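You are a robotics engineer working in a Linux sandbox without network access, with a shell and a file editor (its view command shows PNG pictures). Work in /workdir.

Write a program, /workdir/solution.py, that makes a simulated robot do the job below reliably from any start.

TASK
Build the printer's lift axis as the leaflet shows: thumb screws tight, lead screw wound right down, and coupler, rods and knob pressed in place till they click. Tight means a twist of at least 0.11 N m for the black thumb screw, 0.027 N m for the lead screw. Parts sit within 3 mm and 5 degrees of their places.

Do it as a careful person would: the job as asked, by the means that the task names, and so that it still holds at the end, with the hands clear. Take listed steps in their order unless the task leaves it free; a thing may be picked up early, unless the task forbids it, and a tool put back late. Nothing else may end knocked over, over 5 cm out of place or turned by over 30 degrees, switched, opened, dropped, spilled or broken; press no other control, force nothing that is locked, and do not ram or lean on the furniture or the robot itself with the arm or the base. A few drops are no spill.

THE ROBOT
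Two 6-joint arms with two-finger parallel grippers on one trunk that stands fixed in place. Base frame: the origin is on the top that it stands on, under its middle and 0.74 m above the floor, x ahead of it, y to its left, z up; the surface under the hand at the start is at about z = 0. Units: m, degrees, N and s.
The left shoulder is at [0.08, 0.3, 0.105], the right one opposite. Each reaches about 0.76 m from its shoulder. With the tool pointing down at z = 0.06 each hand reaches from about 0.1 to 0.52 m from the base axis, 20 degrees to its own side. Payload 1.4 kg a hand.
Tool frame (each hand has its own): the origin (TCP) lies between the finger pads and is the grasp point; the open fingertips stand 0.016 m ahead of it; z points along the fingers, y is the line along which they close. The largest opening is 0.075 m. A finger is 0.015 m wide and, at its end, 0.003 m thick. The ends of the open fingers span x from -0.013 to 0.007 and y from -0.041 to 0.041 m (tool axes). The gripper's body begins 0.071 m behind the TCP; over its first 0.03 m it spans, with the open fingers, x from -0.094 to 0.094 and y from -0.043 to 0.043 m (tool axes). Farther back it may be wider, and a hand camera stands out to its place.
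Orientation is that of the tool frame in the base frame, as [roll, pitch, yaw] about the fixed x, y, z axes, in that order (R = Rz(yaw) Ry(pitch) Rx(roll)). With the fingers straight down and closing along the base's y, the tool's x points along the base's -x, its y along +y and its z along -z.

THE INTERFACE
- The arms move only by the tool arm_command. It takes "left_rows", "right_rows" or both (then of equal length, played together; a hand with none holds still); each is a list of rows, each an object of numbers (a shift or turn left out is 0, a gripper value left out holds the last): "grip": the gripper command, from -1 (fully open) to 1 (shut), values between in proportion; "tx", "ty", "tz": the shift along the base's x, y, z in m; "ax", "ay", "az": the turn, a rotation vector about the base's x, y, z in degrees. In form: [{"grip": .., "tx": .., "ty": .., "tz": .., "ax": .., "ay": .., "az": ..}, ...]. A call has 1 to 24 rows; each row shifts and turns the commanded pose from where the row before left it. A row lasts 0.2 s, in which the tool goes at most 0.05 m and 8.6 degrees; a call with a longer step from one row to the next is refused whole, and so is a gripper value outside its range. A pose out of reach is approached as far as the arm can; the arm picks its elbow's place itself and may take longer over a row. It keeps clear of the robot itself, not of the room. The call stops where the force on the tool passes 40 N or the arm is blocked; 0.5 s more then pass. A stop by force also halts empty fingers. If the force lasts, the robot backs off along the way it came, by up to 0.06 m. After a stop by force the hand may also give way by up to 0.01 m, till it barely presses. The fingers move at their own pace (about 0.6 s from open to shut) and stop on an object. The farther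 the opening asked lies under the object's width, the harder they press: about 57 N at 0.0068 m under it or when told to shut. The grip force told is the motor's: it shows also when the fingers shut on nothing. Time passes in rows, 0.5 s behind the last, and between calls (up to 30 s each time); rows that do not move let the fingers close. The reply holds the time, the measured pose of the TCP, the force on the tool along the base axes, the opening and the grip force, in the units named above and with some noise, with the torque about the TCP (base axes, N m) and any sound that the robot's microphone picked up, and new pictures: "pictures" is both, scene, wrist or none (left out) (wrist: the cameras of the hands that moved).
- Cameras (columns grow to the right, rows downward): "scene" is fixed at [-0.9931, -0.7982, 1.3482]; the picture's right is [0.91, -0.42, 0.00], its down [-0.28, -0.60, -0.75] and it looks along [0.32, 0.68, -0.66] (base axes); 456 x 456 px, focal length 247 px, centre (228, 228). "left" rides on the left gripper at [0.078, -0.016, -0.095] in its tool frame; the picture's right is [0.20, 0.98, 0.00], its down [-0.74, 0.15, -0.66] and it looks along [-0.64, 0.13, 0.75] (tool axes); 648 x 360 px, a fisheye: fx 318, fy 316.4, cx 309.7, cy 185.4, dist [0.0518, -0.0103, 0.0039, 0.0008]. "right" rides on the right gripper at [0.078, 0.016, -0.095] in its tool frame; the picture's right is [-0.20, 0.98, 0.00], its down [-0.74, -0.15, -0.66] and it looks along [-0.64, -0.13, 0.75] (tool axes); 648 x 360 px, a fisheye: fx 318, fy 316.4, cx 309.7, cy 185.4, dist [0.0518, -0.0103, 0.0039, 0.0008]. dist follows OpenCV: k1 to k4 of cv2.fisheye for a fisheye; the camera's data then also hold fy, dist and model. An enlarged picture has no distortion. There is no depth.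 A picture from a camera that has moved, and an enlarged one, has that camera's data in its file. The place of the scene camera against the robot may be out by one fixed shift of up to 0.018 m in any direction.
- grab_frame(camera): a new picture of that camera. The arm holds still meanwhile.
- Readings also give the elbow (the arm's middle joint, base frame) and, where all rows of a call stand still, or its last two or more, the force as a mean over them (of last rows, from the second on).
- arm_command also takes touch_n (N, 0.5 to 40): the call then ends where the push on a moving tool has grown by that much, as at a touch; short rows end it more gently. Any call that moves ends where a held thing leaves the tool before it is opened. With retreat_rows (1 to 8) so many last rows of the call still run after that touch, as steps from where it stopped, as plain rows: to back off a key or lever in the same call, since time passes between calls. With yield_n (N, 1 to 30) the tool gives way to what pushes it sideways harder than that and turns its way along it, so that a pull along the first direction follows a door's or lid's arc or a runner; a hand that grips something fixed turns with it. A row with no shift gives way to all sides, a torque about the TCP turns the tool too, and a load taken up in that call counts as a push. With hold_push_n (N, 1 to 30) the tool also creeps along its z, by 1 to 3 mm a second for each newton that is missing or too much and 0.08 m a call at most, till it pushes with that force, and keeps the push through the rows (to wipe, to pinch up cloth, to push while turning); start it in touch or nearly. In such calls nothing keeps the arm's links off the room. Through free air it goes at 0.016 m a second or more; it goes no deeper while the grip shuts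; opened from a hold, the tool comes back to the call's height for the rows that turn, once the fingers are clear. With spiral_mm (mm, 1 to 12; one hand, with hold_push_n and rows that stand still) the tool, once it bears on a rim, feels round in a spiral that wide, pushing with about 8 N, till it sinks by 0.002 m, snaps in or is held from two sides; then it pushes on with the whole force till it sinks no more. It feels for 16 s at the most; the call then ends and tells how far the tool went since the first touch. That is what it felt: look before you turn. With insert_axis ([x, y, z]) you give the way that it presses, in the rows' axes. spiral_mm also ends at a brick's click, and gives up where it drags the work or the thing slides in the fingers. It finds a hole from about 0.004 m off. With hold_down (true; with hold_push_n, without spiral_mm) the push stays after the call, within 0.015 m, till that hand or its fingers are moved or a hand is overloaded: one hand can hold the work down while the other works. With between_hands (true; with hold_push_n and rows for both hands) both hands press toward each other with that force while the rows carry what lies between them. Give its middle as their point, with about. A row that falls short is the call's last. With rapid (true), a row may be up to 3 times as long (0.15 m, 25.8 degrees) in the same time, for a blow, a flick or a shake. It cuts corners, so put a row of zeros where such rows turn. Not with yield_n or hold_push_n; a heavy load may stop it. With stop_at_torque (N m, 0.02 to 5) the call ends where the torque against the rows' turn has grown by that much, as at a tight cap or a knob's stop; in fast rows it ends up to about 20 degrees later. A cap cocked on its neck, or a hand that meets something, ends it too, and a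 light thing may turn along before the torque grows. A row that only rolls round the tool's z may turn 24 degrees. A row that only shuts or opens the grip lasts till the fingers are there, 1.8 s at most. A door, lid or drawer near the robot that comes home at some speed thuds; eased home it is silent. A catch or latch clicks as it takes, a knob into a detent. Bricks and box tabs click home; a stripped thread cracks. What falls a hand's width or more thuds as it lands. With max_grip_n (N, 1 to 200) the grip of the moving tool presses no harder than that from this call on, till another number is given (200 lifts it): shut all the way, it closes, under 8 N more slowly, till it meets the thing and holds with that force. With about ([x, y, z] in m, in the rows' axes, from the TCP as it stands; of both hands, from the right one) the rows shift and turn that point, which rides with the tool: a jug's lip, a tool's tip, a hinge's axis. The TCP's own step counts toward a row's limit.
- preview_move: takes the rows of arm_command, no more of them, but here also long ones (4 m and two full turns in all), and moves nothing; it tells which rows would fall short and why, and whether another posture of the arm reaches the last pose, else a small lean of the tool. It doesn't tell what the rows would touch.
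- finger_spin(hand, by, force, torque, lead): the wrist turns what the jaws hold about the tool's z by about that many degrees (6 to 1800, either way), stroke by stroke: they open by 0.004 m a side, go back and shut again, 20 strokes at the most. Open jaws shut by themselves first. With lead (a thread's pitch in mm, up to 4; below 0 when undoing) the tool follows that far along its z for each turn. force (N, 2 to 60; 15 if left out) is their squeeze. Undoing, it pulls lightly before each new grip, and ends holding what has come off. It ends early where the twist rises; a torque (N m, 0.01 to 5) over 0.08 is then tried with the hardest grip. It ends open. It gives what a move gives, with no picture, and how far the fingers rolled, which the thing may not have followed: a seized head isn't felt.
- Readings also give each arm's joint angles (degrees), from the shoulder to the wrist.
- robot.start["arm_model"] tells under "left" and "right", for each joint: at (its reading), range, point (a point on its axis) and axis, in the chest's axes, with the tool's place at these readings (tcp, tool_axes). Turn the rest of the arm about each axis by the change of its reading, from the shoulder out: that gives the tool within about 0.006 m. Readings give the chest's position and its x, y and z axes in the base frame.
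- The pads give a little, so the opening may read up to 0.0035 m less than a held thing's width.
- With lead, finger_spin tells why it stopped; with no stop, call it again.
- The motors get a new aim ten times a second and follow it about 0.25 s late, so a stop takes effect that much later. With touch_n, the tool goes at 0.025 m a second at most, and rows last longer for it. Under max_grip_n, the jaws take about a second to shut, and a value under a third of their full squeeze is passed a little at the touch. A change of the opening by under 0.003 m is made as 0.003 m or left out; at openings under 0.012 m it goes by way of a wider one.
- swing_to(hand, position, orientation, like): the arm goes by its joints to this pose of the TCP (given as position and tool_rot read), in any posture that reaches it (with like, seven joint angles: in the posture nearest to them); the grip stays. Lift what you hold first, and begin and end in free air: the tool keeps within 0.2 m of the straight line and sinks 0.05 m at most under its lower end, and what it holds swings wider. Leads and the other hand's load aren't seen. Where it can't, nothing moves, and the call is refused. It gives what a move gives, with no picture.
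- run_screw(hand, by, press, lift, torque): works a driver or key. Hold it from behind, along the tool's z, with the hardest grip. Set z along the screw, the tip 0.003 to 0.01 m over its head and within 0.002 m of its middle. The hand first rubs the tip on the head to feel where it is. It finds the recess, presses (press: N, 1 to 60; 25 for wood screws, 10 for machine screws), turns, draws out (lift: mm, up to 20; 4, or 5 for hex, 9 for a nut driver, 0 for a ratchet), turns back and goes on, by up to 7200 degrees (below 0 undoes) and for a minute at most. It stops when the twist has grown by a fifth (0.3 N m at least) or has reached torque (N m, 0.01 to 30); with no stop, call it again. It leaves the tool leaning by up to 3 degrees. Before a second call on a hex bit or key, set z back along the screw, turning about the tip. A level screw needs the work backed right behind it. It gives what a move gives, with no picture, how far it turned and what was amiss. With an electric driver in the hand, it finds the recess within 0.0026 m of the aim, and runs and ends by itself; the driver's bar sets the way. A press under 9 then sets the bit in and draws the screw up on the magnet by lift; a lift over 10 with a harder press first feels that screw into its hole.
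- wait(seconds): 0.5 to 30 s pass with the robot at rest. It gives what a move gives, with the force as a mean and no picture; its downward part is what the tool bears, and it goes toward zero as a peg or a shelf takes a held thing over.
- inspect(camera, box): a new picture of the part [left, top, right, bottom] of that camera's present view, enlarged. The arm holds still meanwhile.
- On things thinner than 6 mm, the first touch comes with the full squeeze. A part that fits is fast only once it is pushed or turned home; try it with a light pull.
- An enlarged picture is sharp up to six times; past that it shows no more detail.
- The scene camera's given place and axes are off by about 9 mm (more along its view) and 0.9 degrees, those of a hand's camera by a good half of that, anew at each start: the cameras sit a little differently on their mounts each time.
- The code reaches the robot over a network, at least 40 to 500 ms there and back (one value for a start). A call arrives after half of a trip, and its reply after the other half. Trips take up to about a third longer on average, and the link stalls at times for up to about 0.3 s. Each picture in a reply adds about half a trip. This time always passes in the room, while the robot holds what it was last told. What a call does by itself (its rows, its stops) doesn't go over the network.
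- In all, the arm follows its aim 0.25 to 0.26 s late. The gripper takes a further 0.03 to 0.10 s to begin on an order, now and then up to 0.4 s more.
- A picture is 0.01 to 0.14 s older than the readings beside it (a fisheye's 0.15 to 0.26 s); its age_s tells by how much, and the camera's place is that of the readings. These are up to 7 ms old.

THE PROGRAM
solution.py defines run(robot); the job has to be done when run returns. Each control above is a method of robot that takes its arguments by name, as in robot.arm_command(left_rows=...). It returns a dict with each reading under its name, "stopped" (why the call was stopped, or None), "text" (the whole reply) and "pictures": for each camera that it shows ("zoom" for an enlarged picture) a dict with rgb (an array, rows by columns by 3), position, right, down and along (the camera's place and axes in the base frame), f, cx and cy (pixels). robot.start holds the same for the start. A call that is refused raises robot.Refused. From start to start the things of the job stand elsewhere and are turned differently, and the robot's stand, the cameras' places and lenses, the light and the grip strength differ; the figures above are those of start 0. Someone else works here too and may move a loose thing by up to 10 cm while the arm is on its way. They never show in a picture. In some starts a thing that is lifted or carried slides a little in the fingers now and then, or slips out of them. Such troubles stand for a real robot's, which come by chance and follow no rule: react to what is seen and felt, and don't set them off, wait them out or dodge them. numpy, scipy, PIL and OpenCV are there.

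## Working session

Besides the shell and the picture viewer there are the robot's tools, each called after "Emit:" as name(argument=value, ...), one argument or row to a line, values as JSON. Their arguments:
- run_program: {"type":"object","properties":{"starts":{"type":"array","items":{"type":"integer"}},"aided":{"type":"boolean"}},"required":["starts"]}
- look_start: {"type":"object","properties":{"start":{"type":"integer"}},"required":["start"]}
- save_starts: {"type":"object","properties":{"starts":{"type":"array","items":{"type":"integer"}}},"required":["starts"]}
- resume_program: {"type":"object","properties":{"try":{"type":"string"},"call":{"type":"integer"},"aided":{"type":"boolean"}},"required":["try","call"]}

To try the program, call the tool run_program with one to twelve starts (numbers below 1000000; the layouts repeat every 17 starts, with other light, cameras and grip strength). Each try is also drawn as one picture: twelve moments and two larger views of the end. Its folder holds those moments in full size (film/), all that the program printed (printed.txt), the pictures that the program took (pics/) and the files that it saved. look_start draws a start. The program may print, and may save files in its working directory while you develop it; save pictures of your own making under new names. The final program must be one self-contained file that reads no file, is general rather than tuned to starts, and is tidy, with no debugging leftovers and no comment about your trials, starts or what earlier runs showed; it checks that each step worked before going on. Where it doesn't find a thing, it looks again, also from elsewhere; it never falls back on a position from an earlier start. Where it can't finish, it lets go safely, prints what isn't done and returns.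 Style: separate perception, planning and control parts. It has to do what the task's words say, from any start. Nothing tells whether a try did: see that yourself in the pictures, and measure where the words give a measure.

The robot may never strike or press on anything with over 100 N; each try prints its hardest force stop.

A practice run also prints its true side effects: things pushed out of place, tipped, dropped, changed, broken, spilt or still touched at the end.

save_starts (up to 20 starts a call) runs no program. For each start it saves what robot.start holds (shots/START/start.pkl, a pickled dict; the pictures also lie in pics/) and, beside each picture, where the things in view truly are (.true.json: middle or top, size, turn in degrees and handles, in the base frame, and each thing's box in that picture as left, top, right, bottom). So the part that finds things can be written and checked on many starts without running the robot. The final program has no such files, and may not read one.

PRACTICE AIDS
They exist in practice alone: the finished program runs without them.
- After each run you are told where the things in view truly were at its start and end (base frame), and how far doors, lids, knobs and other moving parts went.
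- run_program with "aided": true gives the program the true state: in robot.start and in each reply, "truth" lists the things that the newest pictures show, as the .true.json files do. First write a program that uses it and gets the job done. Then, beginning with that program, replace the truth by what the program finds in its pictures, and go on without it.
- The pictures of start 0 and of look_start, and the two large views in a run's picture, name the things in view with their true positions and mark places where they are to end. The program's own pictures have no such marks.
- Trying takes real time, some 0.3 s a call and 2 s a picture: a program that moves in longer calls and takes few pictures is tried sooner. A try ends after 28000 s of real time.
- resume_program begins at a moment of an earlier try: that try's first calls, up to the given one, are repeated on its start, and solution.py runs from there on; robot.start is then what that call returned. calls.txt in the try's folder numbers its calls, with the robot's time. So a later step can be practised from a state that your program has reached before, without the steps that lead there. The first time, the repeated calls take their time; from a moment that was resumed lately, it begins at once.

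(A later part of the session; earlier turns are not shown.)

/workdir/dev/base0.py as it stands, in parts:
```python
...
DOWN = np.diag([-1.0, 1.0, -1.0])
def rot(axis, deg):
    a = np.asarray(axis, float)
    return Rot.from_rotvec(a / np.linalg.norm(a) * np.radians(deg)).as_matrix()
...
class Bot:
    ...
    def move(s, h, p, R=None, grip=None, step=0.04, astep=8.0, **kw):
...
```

Emit:
run_program(
  starts=[0],
  aided=true,
)

```text
start 0: the program ran to its end; ended at 3 s after 9 calls; force stops 0; side effects: none; picture: runs/003_start0/film.png
truly, at the start (base frame, m): axis foot middle [0.156, 0.019, 0.023], turned -165.0 degrees; lift motor middle [0.309, 0.166, 0.03], turned 72.0 degrees; stop sleeve middle [0.326, 0.059, 0.03], turned -61.0 degrees; stop sleeve middle [0.282, -0.007, 0.03], turned -164.0 degrees; brass bushing middle [0.234, -0.089, 0.012], turned -109.0 degrees; lift carriage middle [0.134, -0.15, 0.01], turned -134.0 degrees; top block middle [0.26, -0.348, 0.009], turned 107.0 degrees; black thumb screw middle [0.379, -0.193, 0.009], turned -34.0 degrees; guide rod middle [0.312, -0.086, 0.09], turned 90.0 degrees; black thumb screw middle [0.36, -0.27, 0.009], turned -49.0 degrees; guide rod middle [0.312, -0.128, 0.09], turned 90.0 degrees; shaft coupler middle [0.281, 0.059, 0.01], turned 1.0 degrees; lead screw middle [0.312, -0.17, 0.073], turned 90.0 degrees; jog knob middle [0.261, 0.246, 0.009], turned 16.0 degrees; leaflet middle [0.489, 0.155, 0.133], turned -96.0 degrees; filament drive wheel middle [0.28, 0.422, 0.009], turned 90.0 degrees
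truly, at the end (base frame, m): axis foot middle [0.156, 0.019, 0.023], turned -165.0 degrees; lift motor middle [0.309, 0.166, 0.03], turned 72.0 degrees; motor strap middle [0.151, 0.213, 0.004], turned -117.0 degrees; stop sleeve middle [0.326, 0.059, 0.03], turned -61.0 degrees; stop sleeve middle [0.282, -0.007, 0.03], turned -164.0 degrees; brass bushing middle [0.234, -0.089, 0.012], turned -109.0 degrees; lift carriage middle [0.134, -0.15, 0.01], turned -134.0 degrees; top block middle [0.26, -0.348, 0.009], turned 107.0 degrees; black thumb screw middle [0.379, -0.193, 0.009], turned -34.0 degrees; guide rod middle [0.312, -0.086, 0.09], turned 90.0 degrees; black thumb screw middle [0.36, -0.27, 0.009], turned -49.0 degrees; guide rod middle [0.312, -0.128, 0.09], turned 90.0 degrees; shaft coupler middle [0.281, 0.059, 0.01], turned 1.0 degrees; lead screw middle [0.312, -0.17, 0.073], turned 90.0 degrees; jog knob middle [0.261, 0.246, 0.009], turned 16.0 degrees; leaflet middle [0.489, 0.155, 0.133], turned -96.0 degrees
193]
right_tool_rot: [179.6, -1.8, -180.0]
right_wrist_force: [-0.2, -0.3, 0.2]
right_moment: [-0.02, -0.01, -0.02]
right_gripper_width: 0.075
right_gripper_force: 0.1
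right_joint angles: [0.6, 26.3, 0.0, 73.7, 81.7, 89.6, 0.6]
right_elbow: [0.197, -0.299, 0.3419]
left joints allow a turn about the tool's z of: [120.0, -120.0]
chest position: [0.0001, -0.0, 0.105]
chest axes: [[1.0, 0.0, 0.0], [0.0, 1.0, 0.0], [0.0, 0.0, 1.0]]
left to [0.33 0.16 0.22] err [-5.2 -2.5  0.2] [0.568  1.5074 0.0723] F [1.8, -1.8, 1.9] q [29.2, 1.1, 0.0, 81.2, 78.0, 95.5, 14.4]
taken
dict_keys(['stopped', 'text', 'taken', 'truth', 'pictures'])
2.32 times; it has an f, cx and cy of its own
{'position': array([0.2183, 0.167 , 0.282 ]), 'right': array([ 0.0519,  0.9963, -0.0681]), 'down': array([0.4863, 0.0343, 0.8732]), 'along': array([ 0.8723, -0.0785, -0.4826]), 'f': 738.5, 'cx': 788.0, 'cy': 551.2, 'age_s': 0.233, 'rgb': (648, 648, 3)}
3.04 times; it has an f, cx and cy of its own
{'position': array([0.2183, 0.167 , 0.282 ]), 'right': array([ 0.0522,  0.9963, -0.0683]), 'down': array([0.4864, 0.0343, 0.8731]), 'along': array([ 0.8722, -0.0789, -0.4828]), 'f': 966.9, 'cx': 268.8, 'cy': 570.1, 'age_s': 0.223, 'rgb': (648, 648, 3)}
2.05 times; it has an f, cx and cy of its own
{'position': array([0.2183, 0.1669, 0.282 ]), 'right': array([ 0.0523,  0.9963, -0.0683]), 'down': array([0.4865, 0.0343, 0.873 ]), 'along': array([ 0.8722, -0.079 , -0.4828]), 'f': 651.8, 'cx': -190.0, 'cy': 539.4, 'age_s': 0.224, 'rgb': (648, 648, 3)}
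2.28 times; it has an f, cx and cy of its own
{'position': array([0.2183, 0.1669, 0.282 ]), 'right': array([ 0.0523,  0.9963, -0.0683]), 'down': array([0.4865, 0.0343, 0.873 ]), 'along': array([ 0.8722, -0.079 , -0.4828]), 'f': 726.6, 'cx': 785.8, 'cy': 69.3, 'age_s': 0.247, 'rgb': (648, 648, 3)}
3.00 times; it has an f, cx and cy of its own
{'position': array([0.2183, 0.167 , 0.282 ]), 'right': array([ 0.0523,  0.9963, -0.0683]), 'down': array([0.4865, 0.0343, 0.873 ]), 'along': array([ 0.8722, -0.079 , -0.4828]), 'f': 953.6, 'cx': 268.9, 'cy': 48.0, 'age_s': 0.238, 'rgb': (648, 648, 3)}
2.01 times; it has an f, cx and cy of its own
{'position': array([0.2183, 0.167 , 0.282 ]), 'right': array([ 0.0523,  0.9963, -0.0683]), 'down': array([0.4865, 0.0343, 0.873 ]), 'along': array([ 0.8722, -0.079 , -0.4828]), 'f': 639.5, 'cx': -186.2, 'cy': 83.1, 'age_s': 0.228, 'rgb': (648, 648, 3)}
/workdir/runs/003_start0 ['.link', 'solution.py', 'printed.txt', 'pics'] True
```

```bash
cd /workdir/runs/003_start0; ls -R . | head -40; head -30 printed.txt; cat calls.txt; python3 -c "
import cv2,glob,numpy as np
fs=sorted(glob.glob('pics/*zoom*.png'))
ims=[cv2.imread(f)[::-1,::-1] for f in fs]
cv2.imwrite('/tmp/a.png',np.vstack([np.hstack(ims[5:2:-1]),np.hstack(ims[2::-1])]))
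"
```

```text
.:
calls.txt
film
film.png
pics
printed.txt
solution.py

./film:
00_0s.png
01_0s.png
02_0s.png
03_0s.png
04_0s.png
05_0s.png
06_3s.png
07_3s.png
08_3s.png
09_3s.png
10_3s.png
11_3s.png

./pics:
000_left.json
000_left.png
000_right.json
000_right.png
000_scene.json
000_scene.png
003_left.json
003_left.png
004_zoom.json
004_zoom.png
005_zoom.json
005_zoom.png
006_zoom.json
006_zoom.png
007_zoom.json
007_zoom.png
008_zoom.json
left to [0.33  0.295 0.2  ] err [ 27.7  -0.8 -29.9] [-0.5029 -1.0987 -0.3048] F [1.7, -0.4, 1.3] q [0.8, 15.5, 0.0, 76.4, 87.0, 89.6, 0.4]
clock: 1.2
left_position: [0.3577, 0.2942, 0.1701]
left_tool_rot: [-179.5, 1.1, 179.7]
left_wrist_force: [1.7, -0.4, 1.3]
left_moment: [-0.02, 0.0, -0.03]
left_gripper_width: 0.075
left_gripper_force: 0.0
left_joint angles: [0.8, 15.5, 0.0, 76.4, 87.0, 89.6, 0.4]
left_elbow: [0.1509, 0.2989, 0.3591]
left hand out of reach, approached as far as the arm can: row 3 (row 3: joint 4 at its end (1 is at the shoulder); short by 0.036 m and 0.0 degrees)
right_position: [0.3973, -0.2948, 0.1193]
right_tool_rot: [179.6, -1.8, -180.0]
right_wrist_force: [-0.2, -0.3, 0.2]
right_moment: [-0.02, -0.01, -0.02]
right_gripper_width: 0.075
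right_gripper_force: 0.1
right_joint angles: [0.6, 26.3, 0.0, 73.7, 81.7, 89.6, 0.6]
right_elbow: [0.197, -0.299, 0.3419]
left joints allow a turn about the tool's z of: [120.0, -120.0]
chest position: [0.0001, -0.0, 0.105]
chest axes: [[1.0, 0.0, 0.0], [0.0, 1.0, 0.0], [0.0, 0.0, 1.0]]
left to [0.33 0.16 0.22] err [-5.2 -2.5  0.2] [0.568  1.5074 0.0723] F [1.8, -1.8, 1.9] q [29.2, 1.1, 0.0, 81.2, 78.0, 95.5, 14.4]
taken
dict_keys(['stopped', 'text', 'taken', 'truth', 'pictures'])
2.32 times; it has an f, cx and cy of its own
{'position': array([0.2183, 0.167 , 0.282 ]), 'right': array([ 0.0519,  0.9963, -0.0681]), 'down': array([0.4863, 0.0343, 0.8732]), 'along': array([ 0.8723, -0.0785, -0.4826]), 'f': 738.5, 'cx': 788.0, 'cy': 551.2, 'age_s': 0.233, 'rgb': (648, 648, 3)}
3.04 times; it has an f, cx and cy of its own
{'position': array([0.2183, 0.167 , 0.282 ]), 'right': array([ 0.0522,  0.9963, -0.0683]), 'down': array([0.4864, 0.0343, 0.8731]), 'along': array([ 0.8722, -0.0789, -0.4828]), 'f': 966.9, 'cx': 268.8, 'cy': 570.1, 'age_s': 0.223, 'rgb': (648, 648, 3)}
2.05 times; it has an f, cx and cy of its own
1 1.2 s arm_command
2 2.5 s arm_command
3 2.6 s grab_frame
4 2.7 s inspect
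5 2.8 s inspect
6 2.9 s inspect
7 2.9 s inspect
8 3.0 s inspect
9 3.1 s inspect
```

View /tmp/a.png

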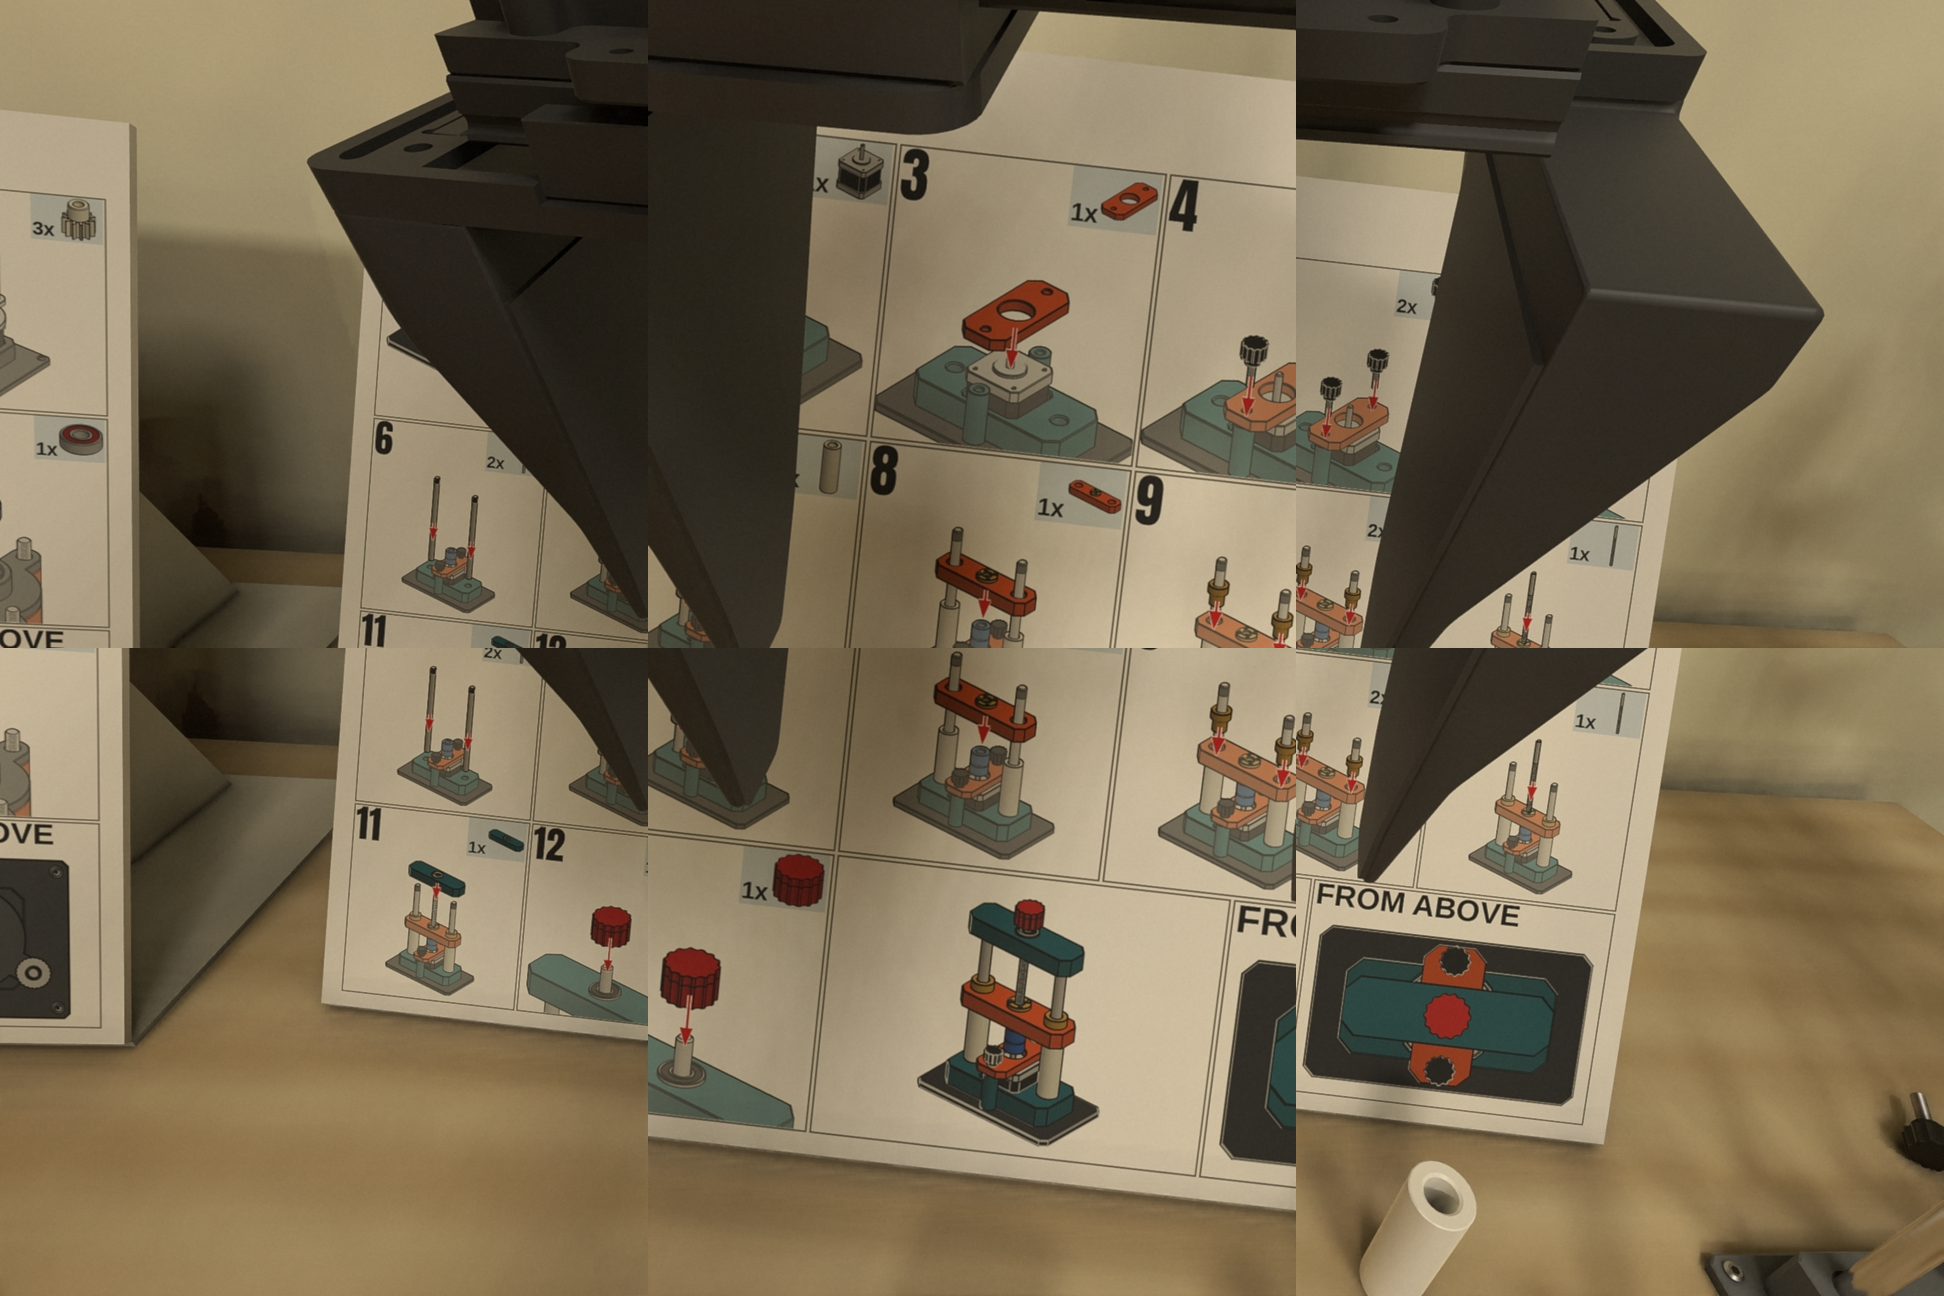

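View /workdir/runs/003_start0/film.png

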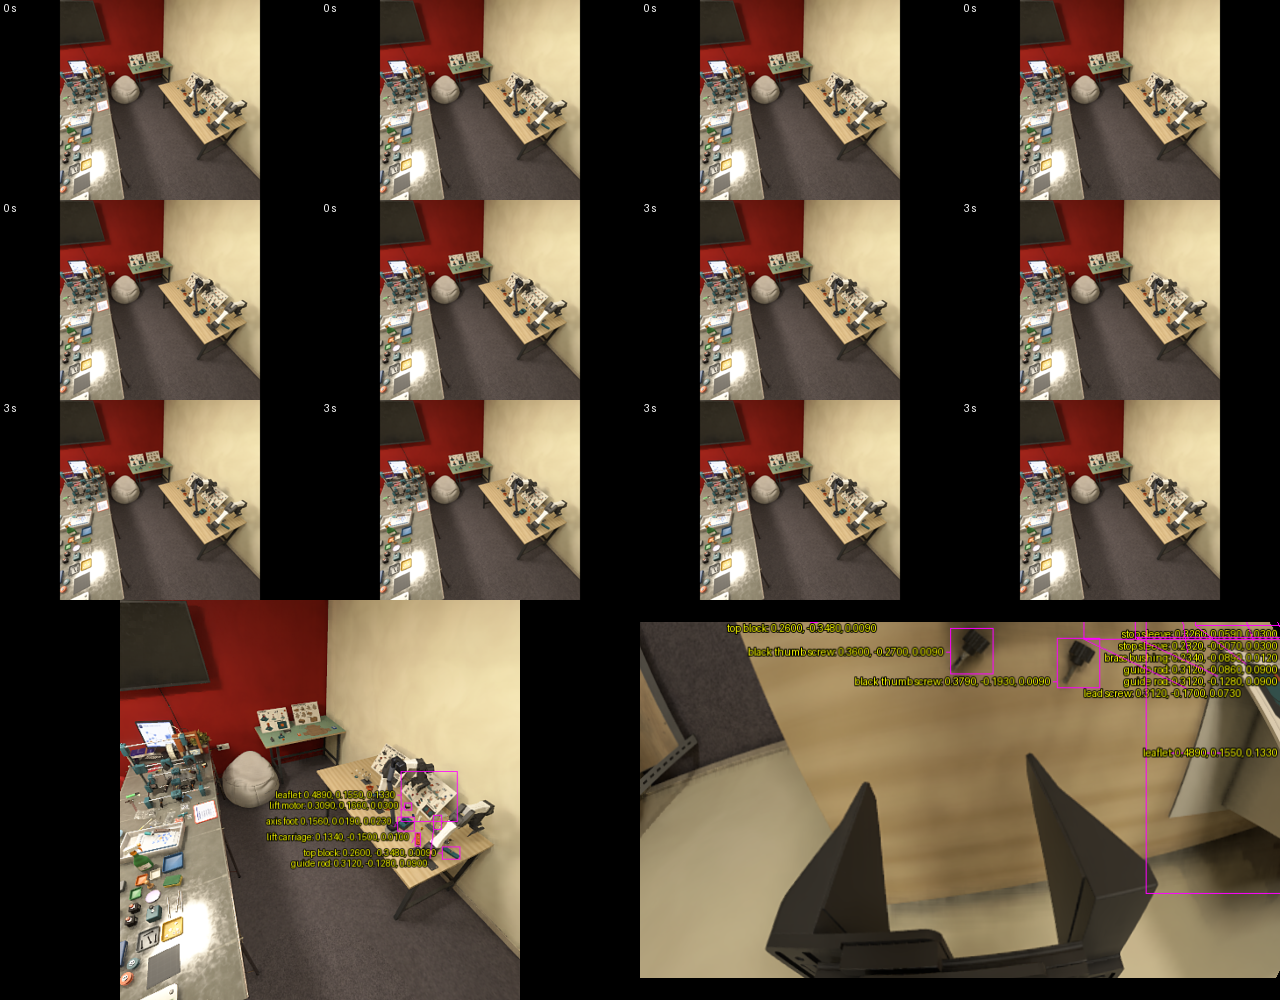

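```bash
cd /workdir; cat dev/base0.py > solution.py; cat >> solution.py <<'E'
def proj(cam, P):
    d = np.asarray(P) - cam['position']
    v = np.array([d @ cam['right'], d @ cam['down'], d @ cam['along']])
    r = np.hypot(v[0], v[1]); th = np.arctan2(r, v[2]); k = cam['dist']
    td = th * (1 + k[0]*th**2 + k[1]*th**4 + k[2]*th**6 + k[3]*th**8)
    return np.array([cam['cx'] + cam['f'] * td * v[0] / r, cam['cy'] + cam['fy'] * td * v[1] / r])
def run(robot):
    b = Bot(robot)
    rep = b.move('left', [0.33, 0.2, 0.25], rot(Z, -14) @ rot(Y, -30) @ DOWN)
    rep = b.move('left', [0.31, 0.16, 0.30], rot(Z, -14) @ rot(Y, -48) @ DOWN)
    rep = robot.grab_frame(camera='left')
    for i in range(3):
        rep = robot.inspect(camera='left', box=[70 + 160 * i, 0, 70 + 160 * i + 180, 180])
    rep = b.move('left', [0.30, 0.16, 0.22], rot(Z, -14) @ rot(Y, -30) @ DOWN)
    rep = b.move('left', [0.28, 0.12, 0.16], rot(Z, -20) @ rot(Y, 0) @ DOWN)
    rep = robot.grab_frame(camera='left')
    rep = b.move('left', [0.17, 0.08, 0.16], rot(Z, -30) @ rot(Y, 10) @ DOWN)
    rep = robot.grab_frame(camera='left'); cam = rep['pictures']['left']
    print(rep['truth'])
    for t in rep['truth']:
        if 'box' in t and t['name'] != 'leaflet':
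            l, tp, r, bt = t['box']
            c = np.array([l + r, tp + bt]) / 2; s = max(r - l, bt - tp, 50) * 0.6
            if 0 < c[0] < 648 and 0 < c[1] < 360:
                try:
                    rep = robot.inspect(camera='left', box=[int(c[0] - s), int(c[1] - s), int(c[0] + s), int(c[1] + s)])
                    print(t['name'], rep['text'])
                except robot.Refused as e: print('refused', e)
    print(robot.preview_move(right_rows=[dict(tz=0.1), dict(tz=0.05), dict(tz=0.05)]))
E
cat > dev/kin.py <<'E'
import numpy as np, pickle
from scipy.spatial.transform import Rotation as Rot
np.set_printoptions(precision=4, suppress=True, linewidth=200)
d=pickle.load(open('shots/0/start.pkl','rb'))
for h in ('left','right'):
    m=d['arm_model'][h]
    P=np.array(m['point']);A=np.array(m['axis']);tcp=np.array(m['tcp']);R=np.array(m['tool_axes']).T
    # bring to zero config
    for i in [6,5,4,3,1,0]:
        r=Rot.from_rotvec(A[i]/np.linalg.norm(A[i])*np.radians(-m['at'][i]+(90 if i==5 else 0))).as_matrix()
        tcp=P[i]+r@(tcp-P[i]);R=r@R
        for j in range(i+1,7):
            P[j]=P[i]+r@(P[j]-P[i]);A[j]=r@A[j]
    print(h);print(P);print(A);print(tcp);print(R)
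E
python3 dev/kin.py
```

```text
left
[[ 0.06    0.3    -0.0409]
 [ 0.08    0.3    -0.    ]
 [ 0.08    0.3    -0.    ]
 [ 0.0799  0.2999  0.264 ]
 [ 0.0199  0.3     0.509 ]
 [-0.0196  0.3     0.5831]
 [ 0.0199  0.3     0.6183]]
[[ 0.      0.     -1.    ]
 [-0.0001  1.      0.    ]
 [ 0.      0.      0.    ]
 [-0.0001  1.      0.    ]
 [-0.0001  1.      0.    ]
 [-1.     -0.0001 -0.0001]
 [ 0.      0.     -1.    ]]
[0.0638 0.3    0.7494]
[[ 1.     -0.     -0.    ]
 [ 0.0001  1.     -0.    ]
 [ 0.     -0.      1.    ]]
right
[[ 0.06   -0.3    -0.0409]
 [ 0.08   -0.3     0.    ]
 [ 0.08   -0.3     0.    ]
 [ 0.08   -0.2999  0.264 ]
 [ 0.02   -0.3     0.509 ]
 [-0.0195 -0.3     0.583 ]
 [ 0.02   -0.3     0.6183]]
[[ 0.      0.      1.    ]
 [-0.      1.      0.    ]
 [ 0.      0.      0.    ]
 [-0.      1.     -0.    ]
 [-0.      1.     -0.    ]
 [ 1.      0.      0.0001]
 [-0.     -0.      1.    ]]
[ 0.064  -0.3     0.7493]
[[ 1.     -0.     -0.    ]
 [ 0.      1.     -0.    ]
 [ 0.      0.0001  1.    ]]
```

Emit:
run_program(
  starts=[0],
  aided=true,
)

```text
start 0: the program ran to its end; ended at 7 s after 12 calls; force stops 0; side effects: none; picture: runs/004_start0/film.png
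truly, at the start (base frame, m): axis foot middle [0.156, 0.019, 0.023], turned -165.0 degrees; lift motor middle [0.309, 0.166, 0.03], turned 72.0 degrees; stop sleeve middle [0.326, 0.059, 0.03], turned -61.0 degrees; stop sleeve middle [0.282, -0.007, 0.03], turned -164.0 degrees; brass bushing middle [0.234, -0.089, 0.012], turned -109.0 degrees; lift carriage middle [0.134, -0.15, 0.01], turned -134.0 degrees; top block middle [0.26, -0.348, 0.009], turned 107.0 degrees; black thumb screw middle [0.379, -0.193, 0.009], turned -34.0 degrees; guide rod middle [0.312, -0.086, 0.09], turned 90.0 degrees; black thumb screw middle [0.36, -0.27, 0.009], turned -49.0 degrees; guide rod middle [0.312, -0.128, 0.09], turned 90.0 degrees; shaft coupler middle [0.281, 0.059, 0.01], turned 1.0 degrees; lead screw middle [0.312, -0.17, 0.073], turned 90.0 degrees; jog knob middle [0.261, 0.246, 0.009], turned 16.0 degrees; leaflet middle [0.489, 0.155, 0.133], turned -96.0 degrees; filament drive wheel middle [0.28, 0.422, 0.009], turned 90.0 degrees
truly, at the end (base frame, m): axis foot middle [0.156, 0.019, 0.023], turned -165.0 degrees; lift motor middle [0.309, 0.166, 0.03], turned 72.0 degrees; motor strap middle [0.151, 0.213, 0.004], turned -117.0 degrees; stop sleeve middle [0.326, 0.059, 0.03], turned -61.0 degrees; brass bushing middle [0.032, 0.071, 0.012], turned 126.0 degrees; stop sleeve middle [0.282, -0.007, 0.03], turned -164.0 degrees; brass bushing middle [0.234, -0.089, 0.012], turned -109.0 degrees; lift carriage middle [0.134, -0.15, 0.01], turned -134.0 degrees; top block middle [0.26, -0.348, 0.009], turned 107.0 degrees; black thumb screw middle [0.379, -0.193, 0.009], turned -34.0 degrees; guide rod middle [0.312, -0.086, 0.09], turned 90.0 degrees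; black thumb screw middle [0.36, -0.27, 0.009], turned -49.0 degrees; guide rod middle [0.312, -0.128, 0.09], turned 90.0 degrees; shaft coupler middle [0.281, 0.059, 0.01], turned 1.0 degrees; lead screw middle [0.312, -0.17, 0.073], turned 90.0 degrees; jog knob middle [0.261, 0.246, 0.009], turned 16.0 degrees
s the last pose from here)', 'right hand would fall short': 'row 1, 2, 3 (row 1: joint 4 at its end (1 is at the shoulder); short by 0.075 m and 0.0 degrees; no clear posture reaches the last pose from here)', 'truth': [{'name': 'axis foot', 'centre': [0.156, 0.019, 0.023], 'size': [0.15, 0.086, 0.045], 'yaw': -165.0, 'tilt': 0, 'foot_top_z': [0.0, 0.045]}, {'name': 'lift motor', 'centre': [0.309, 0.166, 0.03], 'size': [0.042, 0.042, 0.06], 'yaw': 72.0, 'tilt': 0, 'foot_top_z': [0.0, 0.06]}, {'name': 'motor strap', 'centre': [0.151, 0.213, 0.004], 'size': [0.034, 0.078, 0.008], 'yaw': -117.0, 'tilt': 0, 'foot_top_z': [0.0, 0.008]}, {'name': 'stop sleeve', 'centre': [0.326, 0.059, 0.03], 'size': [0.02, 0.02, 0.06], 'yaw': -61.0, 'tilt': 0, 'foot_top_z': [0.0, 0.06]}, {'name': 'brass bushing', 'centre': [0.032, 0.071, 0.012], 'size': [0.021, 0.021, 0.024], 'yaw': 126.0, 'tilt': 0, 'foot_top_z': [0.0, 0.024]}, {'name': 'stop sleeve', 'centre': [0.282, -0.007, 0.03], 'size': [0.02, 0.02, 0.06], 'yaw': -164.0, 'tilt': 0, 'foot_top_z': [0.0, 0.06]}, {'name': 'brass bushing', 'centre': [0.234, -0.089, 0.012], 'size': [0.021, 0.021, 0.024], 'yaw': -109.0, 'tilt': 0, 'foot_top_z': [0.0, 0.024]}, {'name': 'lift carriage', 'centre': [0.134, -0.15, 0.01], 'size': [0.116, 0.034, 0.02], 'yaw': -134.0, 'tilt': 0, 'foot_top_z': [0.0, 0.02]}, {'name': 'top block', 'centre': [0.26, -0.348, 0.009], 'size': [0.116, 0.034, 0.018], 'yaw': 107.0, 'tilt': 0, 'foot_top_z': [0.0, 0.018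]}, {'name': 'black thumb screw', 'centre': [0.379, -0.193, 0.009], 'size': [0.017, 0.017, 0.032], 'yaw': -34.0, 'tilt': 90, 'foot_top_z': [0.0, 0.017]}, {'name': 'guide rod', 'centre': [0.312, -0.086, 0.09], 'size': [0.01, 0.01, 0.17], 'yaw': 90.0, 'tilt': 0, 'foot_top_z': [0.005, 0.175]}, {'name': 'black thumb screw', 'centre': [0.36, -0.27, 0.009], 'size': [0.017, 0.017, 0.032], 'yaw': -49.0, 'tilt': 90, 'foot_top_z': [0.0, 0.017]}, {'name': 'guide rod', 'centre': [0.312, -0.128, 0.09], 'size': [0.01, 0.01, 0.17], 'yaw': 90.0, 'tilt': 0, 'foot_top_z': [0.005, 0.175]}, {'name': 'shaft coupler', 'centre': [0.281, 0.059, 0.01], 'size': [0.019, 0.019, 0.025], 'yaw': 1.0, 'tilt': 90, 'foot_top_z': [0.0, 0.019]}, {'name': 'lead screw', 'centre': [0.312, -0.17, 0.073], 'size': [0.008, 0.008, 0.135], 'yaw': 90.0, 'tilt': 0, 'foot_top_z': [0.005, 0.14]}, {'name': 'jog knob', 'centre': [0.261, 0.246, 0.009], 'size': [0.026, 0.026, 0.017], 'yaw': 16.0, 'tilt': 0, 'foot_top_z': [0.0, 0.017]}], 'pictures': {}}
```

```bash
cd /workdir/runs/004_start0; ls pics | grep png | tr '\n' ' '; cut -c1-250 printed.txt; cat > /workdir/dev/mont.py <<'E'
import sys,cv2,numpy as np
def mont(ims,cols,size=None):
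    if size: ims=[cv2.resize(i,(int(i.shape[1]*size/i.shape[0]),size),interpolation=cv2.INTER_AREA) for i in ims]
    h=max(i.shape[0] for i in ims);w=max(i.shape[1] for i in ims)
    rows=(len(ims)+cols-1)//cols
    o=np.zeros((rows*h,cols*w,3),np.uint8)
    for k,i in enumerate(ims): o[k//cols*h:k//cols*h+i.shape[0],k%cols*w:k%cols*w+i.shape[1]]=i
    return o
if __name__=='__main__':
    cols=int(sys.argv[1]);size=int(sys.argv[2]);fs=sys.argv[3:]
    flip=fs[0]=='-f'
    if flip: fs=fs[1:]
    ims=[]
    for f in fs:
        i=cv2.imread(f)
        if flip: i=i[::-1,::-1].copy()
        if size: i=cv2.resize(i,(int(i.shape[1]*size/i.shape[0]),size),interpolation=cv2.INTER_AREA)
        cv2.putText(i,f.split('/')[-1][:-4],(3,14),0,0.5,(0,255,255),1)
        ims.append(i)
    cv2.imwrite('/tmp/a.png',mont(ims,cols))
E
python3 /workdir/dev/mont.py 3 0 -f pics/006_zoom.png pics/005_zoom.png pics/004_zoom.png pics/009_left.png pics/011_left.png pics/003_left.png
```

```text
000_left.png 000_right.png 000_scene.png 003_left.png 004_zoom.png 005_zoom.png 006_zoom.png 010_left.png 012_left.png left to [0.33 0.2  0.25] err [-0.2 -2.2 -0.4] [-0.2634  0.3755 -0.3991] F [0.1, -0.4, 0.2] q [21.6, -8.0, 0.0, 85.0, 73.5, 93.3, 6.5]
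left to [0.31 0.16 0.3 ] err [-0.1  1.2  0.6] [0.2917 0.3399 0.4222] F [0.9, -1.3, 2.1] q [36.4, -18.4, 0.0, 87.9, 65.2, 106.8, 15.7]
left to [0.3  0.16 0.22] err [ 0.7 -0.2  3.2] [-0.6552 -1.8974 -0.403 ] F [0.2, -0.4, -0.2] q [33.6, -13.9, 0.0, 96.7, 66.6, 99.9, 16.5]
left to [0.28 0.12 0.16] err [ 0.3  4.8 -3.2] [0.7414 0.5833 0.3965] F [-2.3, 1.1, -1.1] q [36.1, 12.5, 0.0, 83.5, 84.8, 90.3, 16.5]
left to [0.17 0.08 0.16] err [67.9 21.2 -5.7] [-1.9791 -4.7192  5.5444] F [1.4, -1.3, 1.4] q [44.2, 12.3, 0.0, 85.3, 87.1, 88.7, 19.8]
[{'name': 'axis foot', 'centre': [0.156, 0.019, 0.023], 'size': [0.15, 0.086, 0.045], 'yaw': -165.0, 'tilt': 0, 'foot_top_z': [0.0, 0.045]}, {'name': 'lift motor', 'centre': [0.309, 0.166, 0.03], 'size': [0.042, 0.042, 0.06], 'yaw': 72.0, 'tilt': 0, 
{'stopped': None, 'text': 'right hand would fall short: row 1, 2, 3 (row 1: joint 4 at its end (1 is at the shoulder); short by 0.075 m and 0.0 degrees; no clear posture reaches the last pose from here)', 'right hand would fall short': 'row 1, 2, 3 ([ WARN:0@0.046] global loadsave.cpp:275 findDecoder imread_('pics/009_left.png'): can't open/read file: check file path/integrity
Traceback (most recent call last):
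  File "/workdir/dev/mont.py", line 16, in <module>
    if flip: i=i[::-1,::-1].copy()
               ~^^^^^^^^^^^
TypeError: 'NoneType' object is not subscriptable
```

View /tmp/a.png

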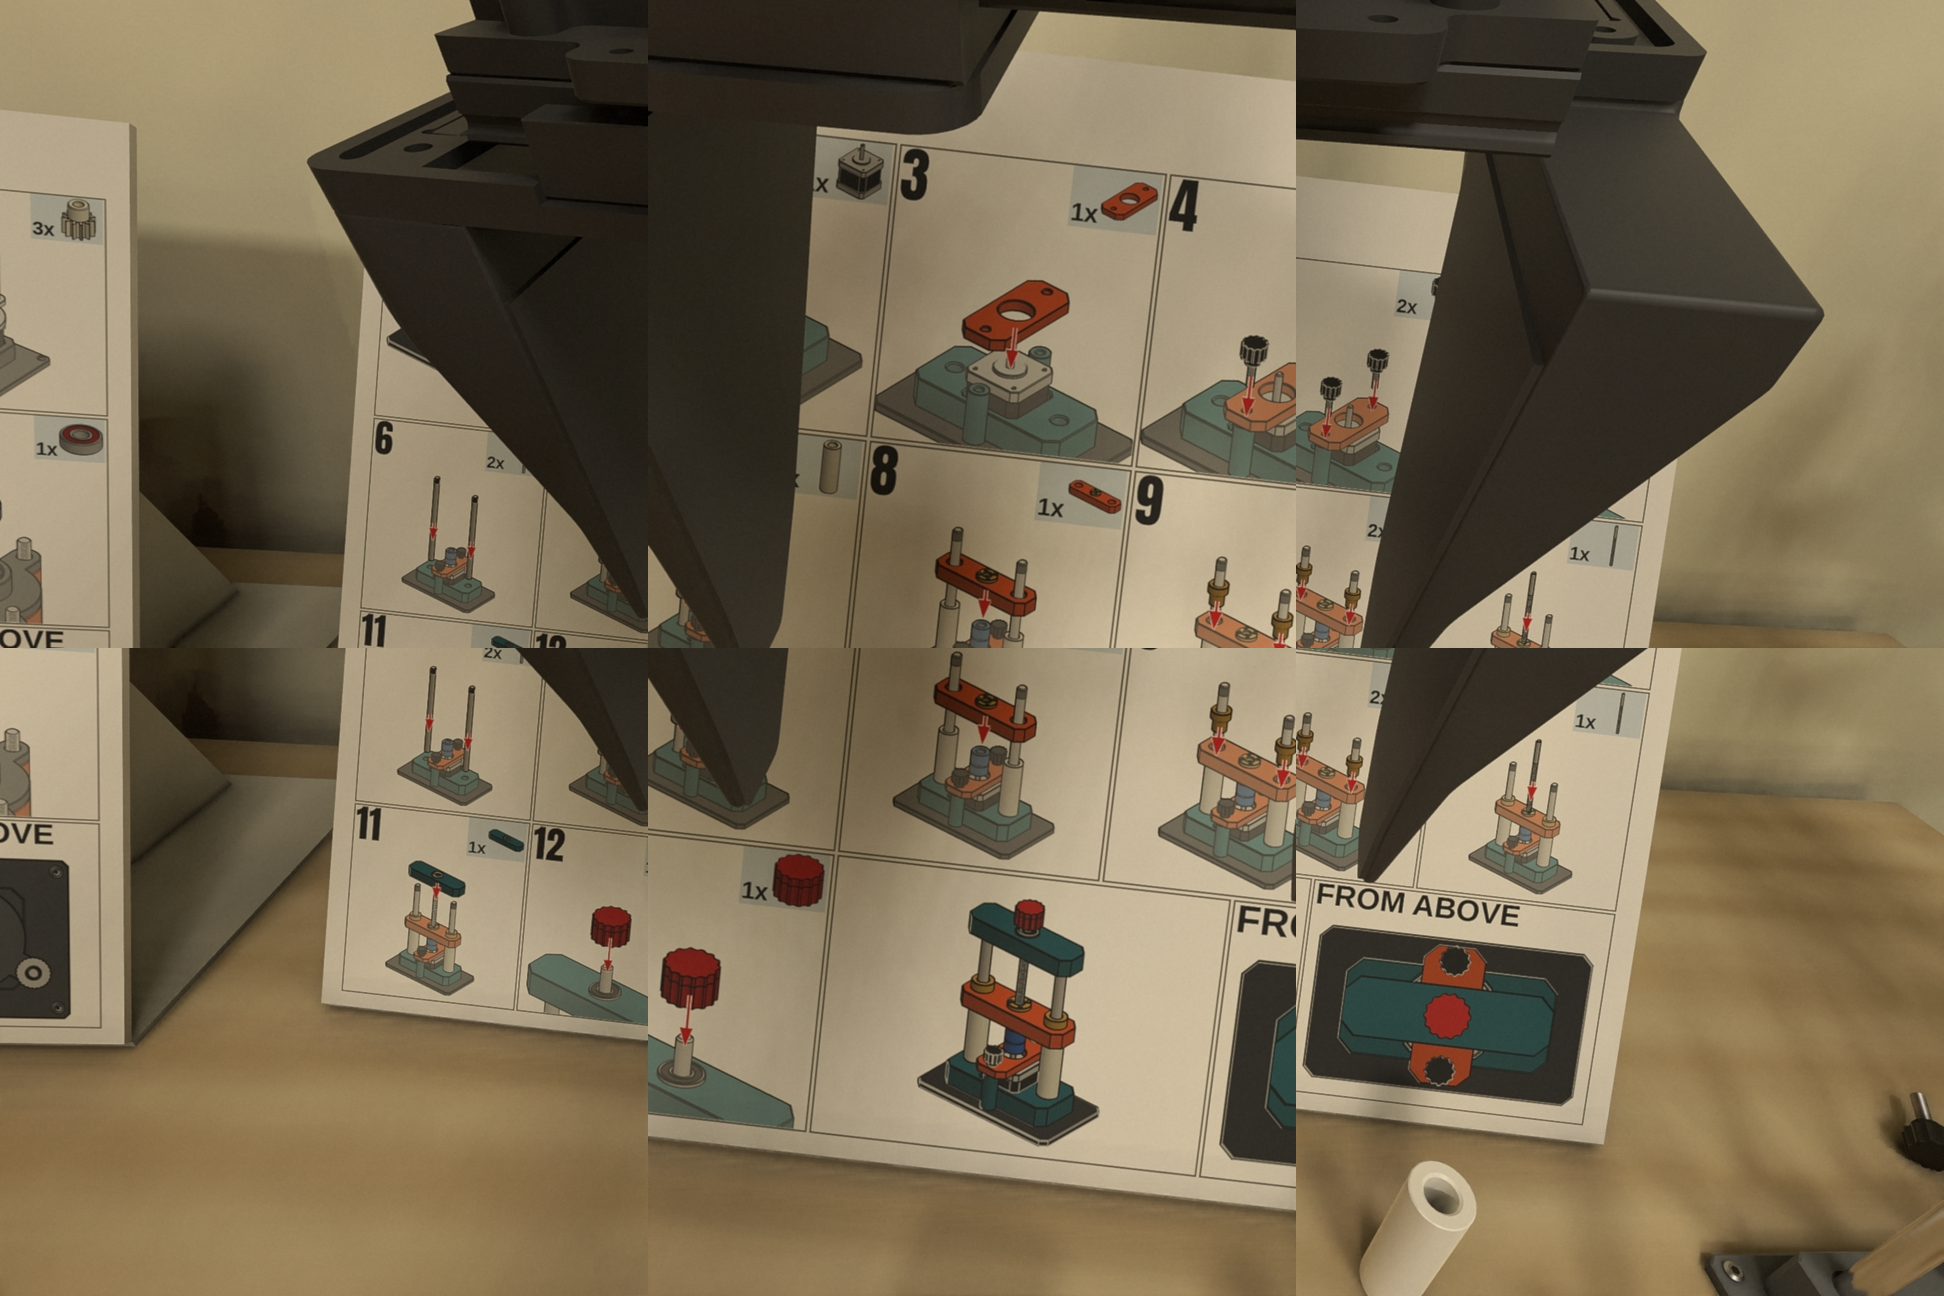

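```bash
cd /workdir/runs/004_start0; python3 /workdir/dev/mont.py 3 0 -f pics/006_zoom.png pics/005_zoom.png pics/004_zoom.png pics/010_left.png pics/012_left.png pics/003_left.png
```

```text
(no output)
```

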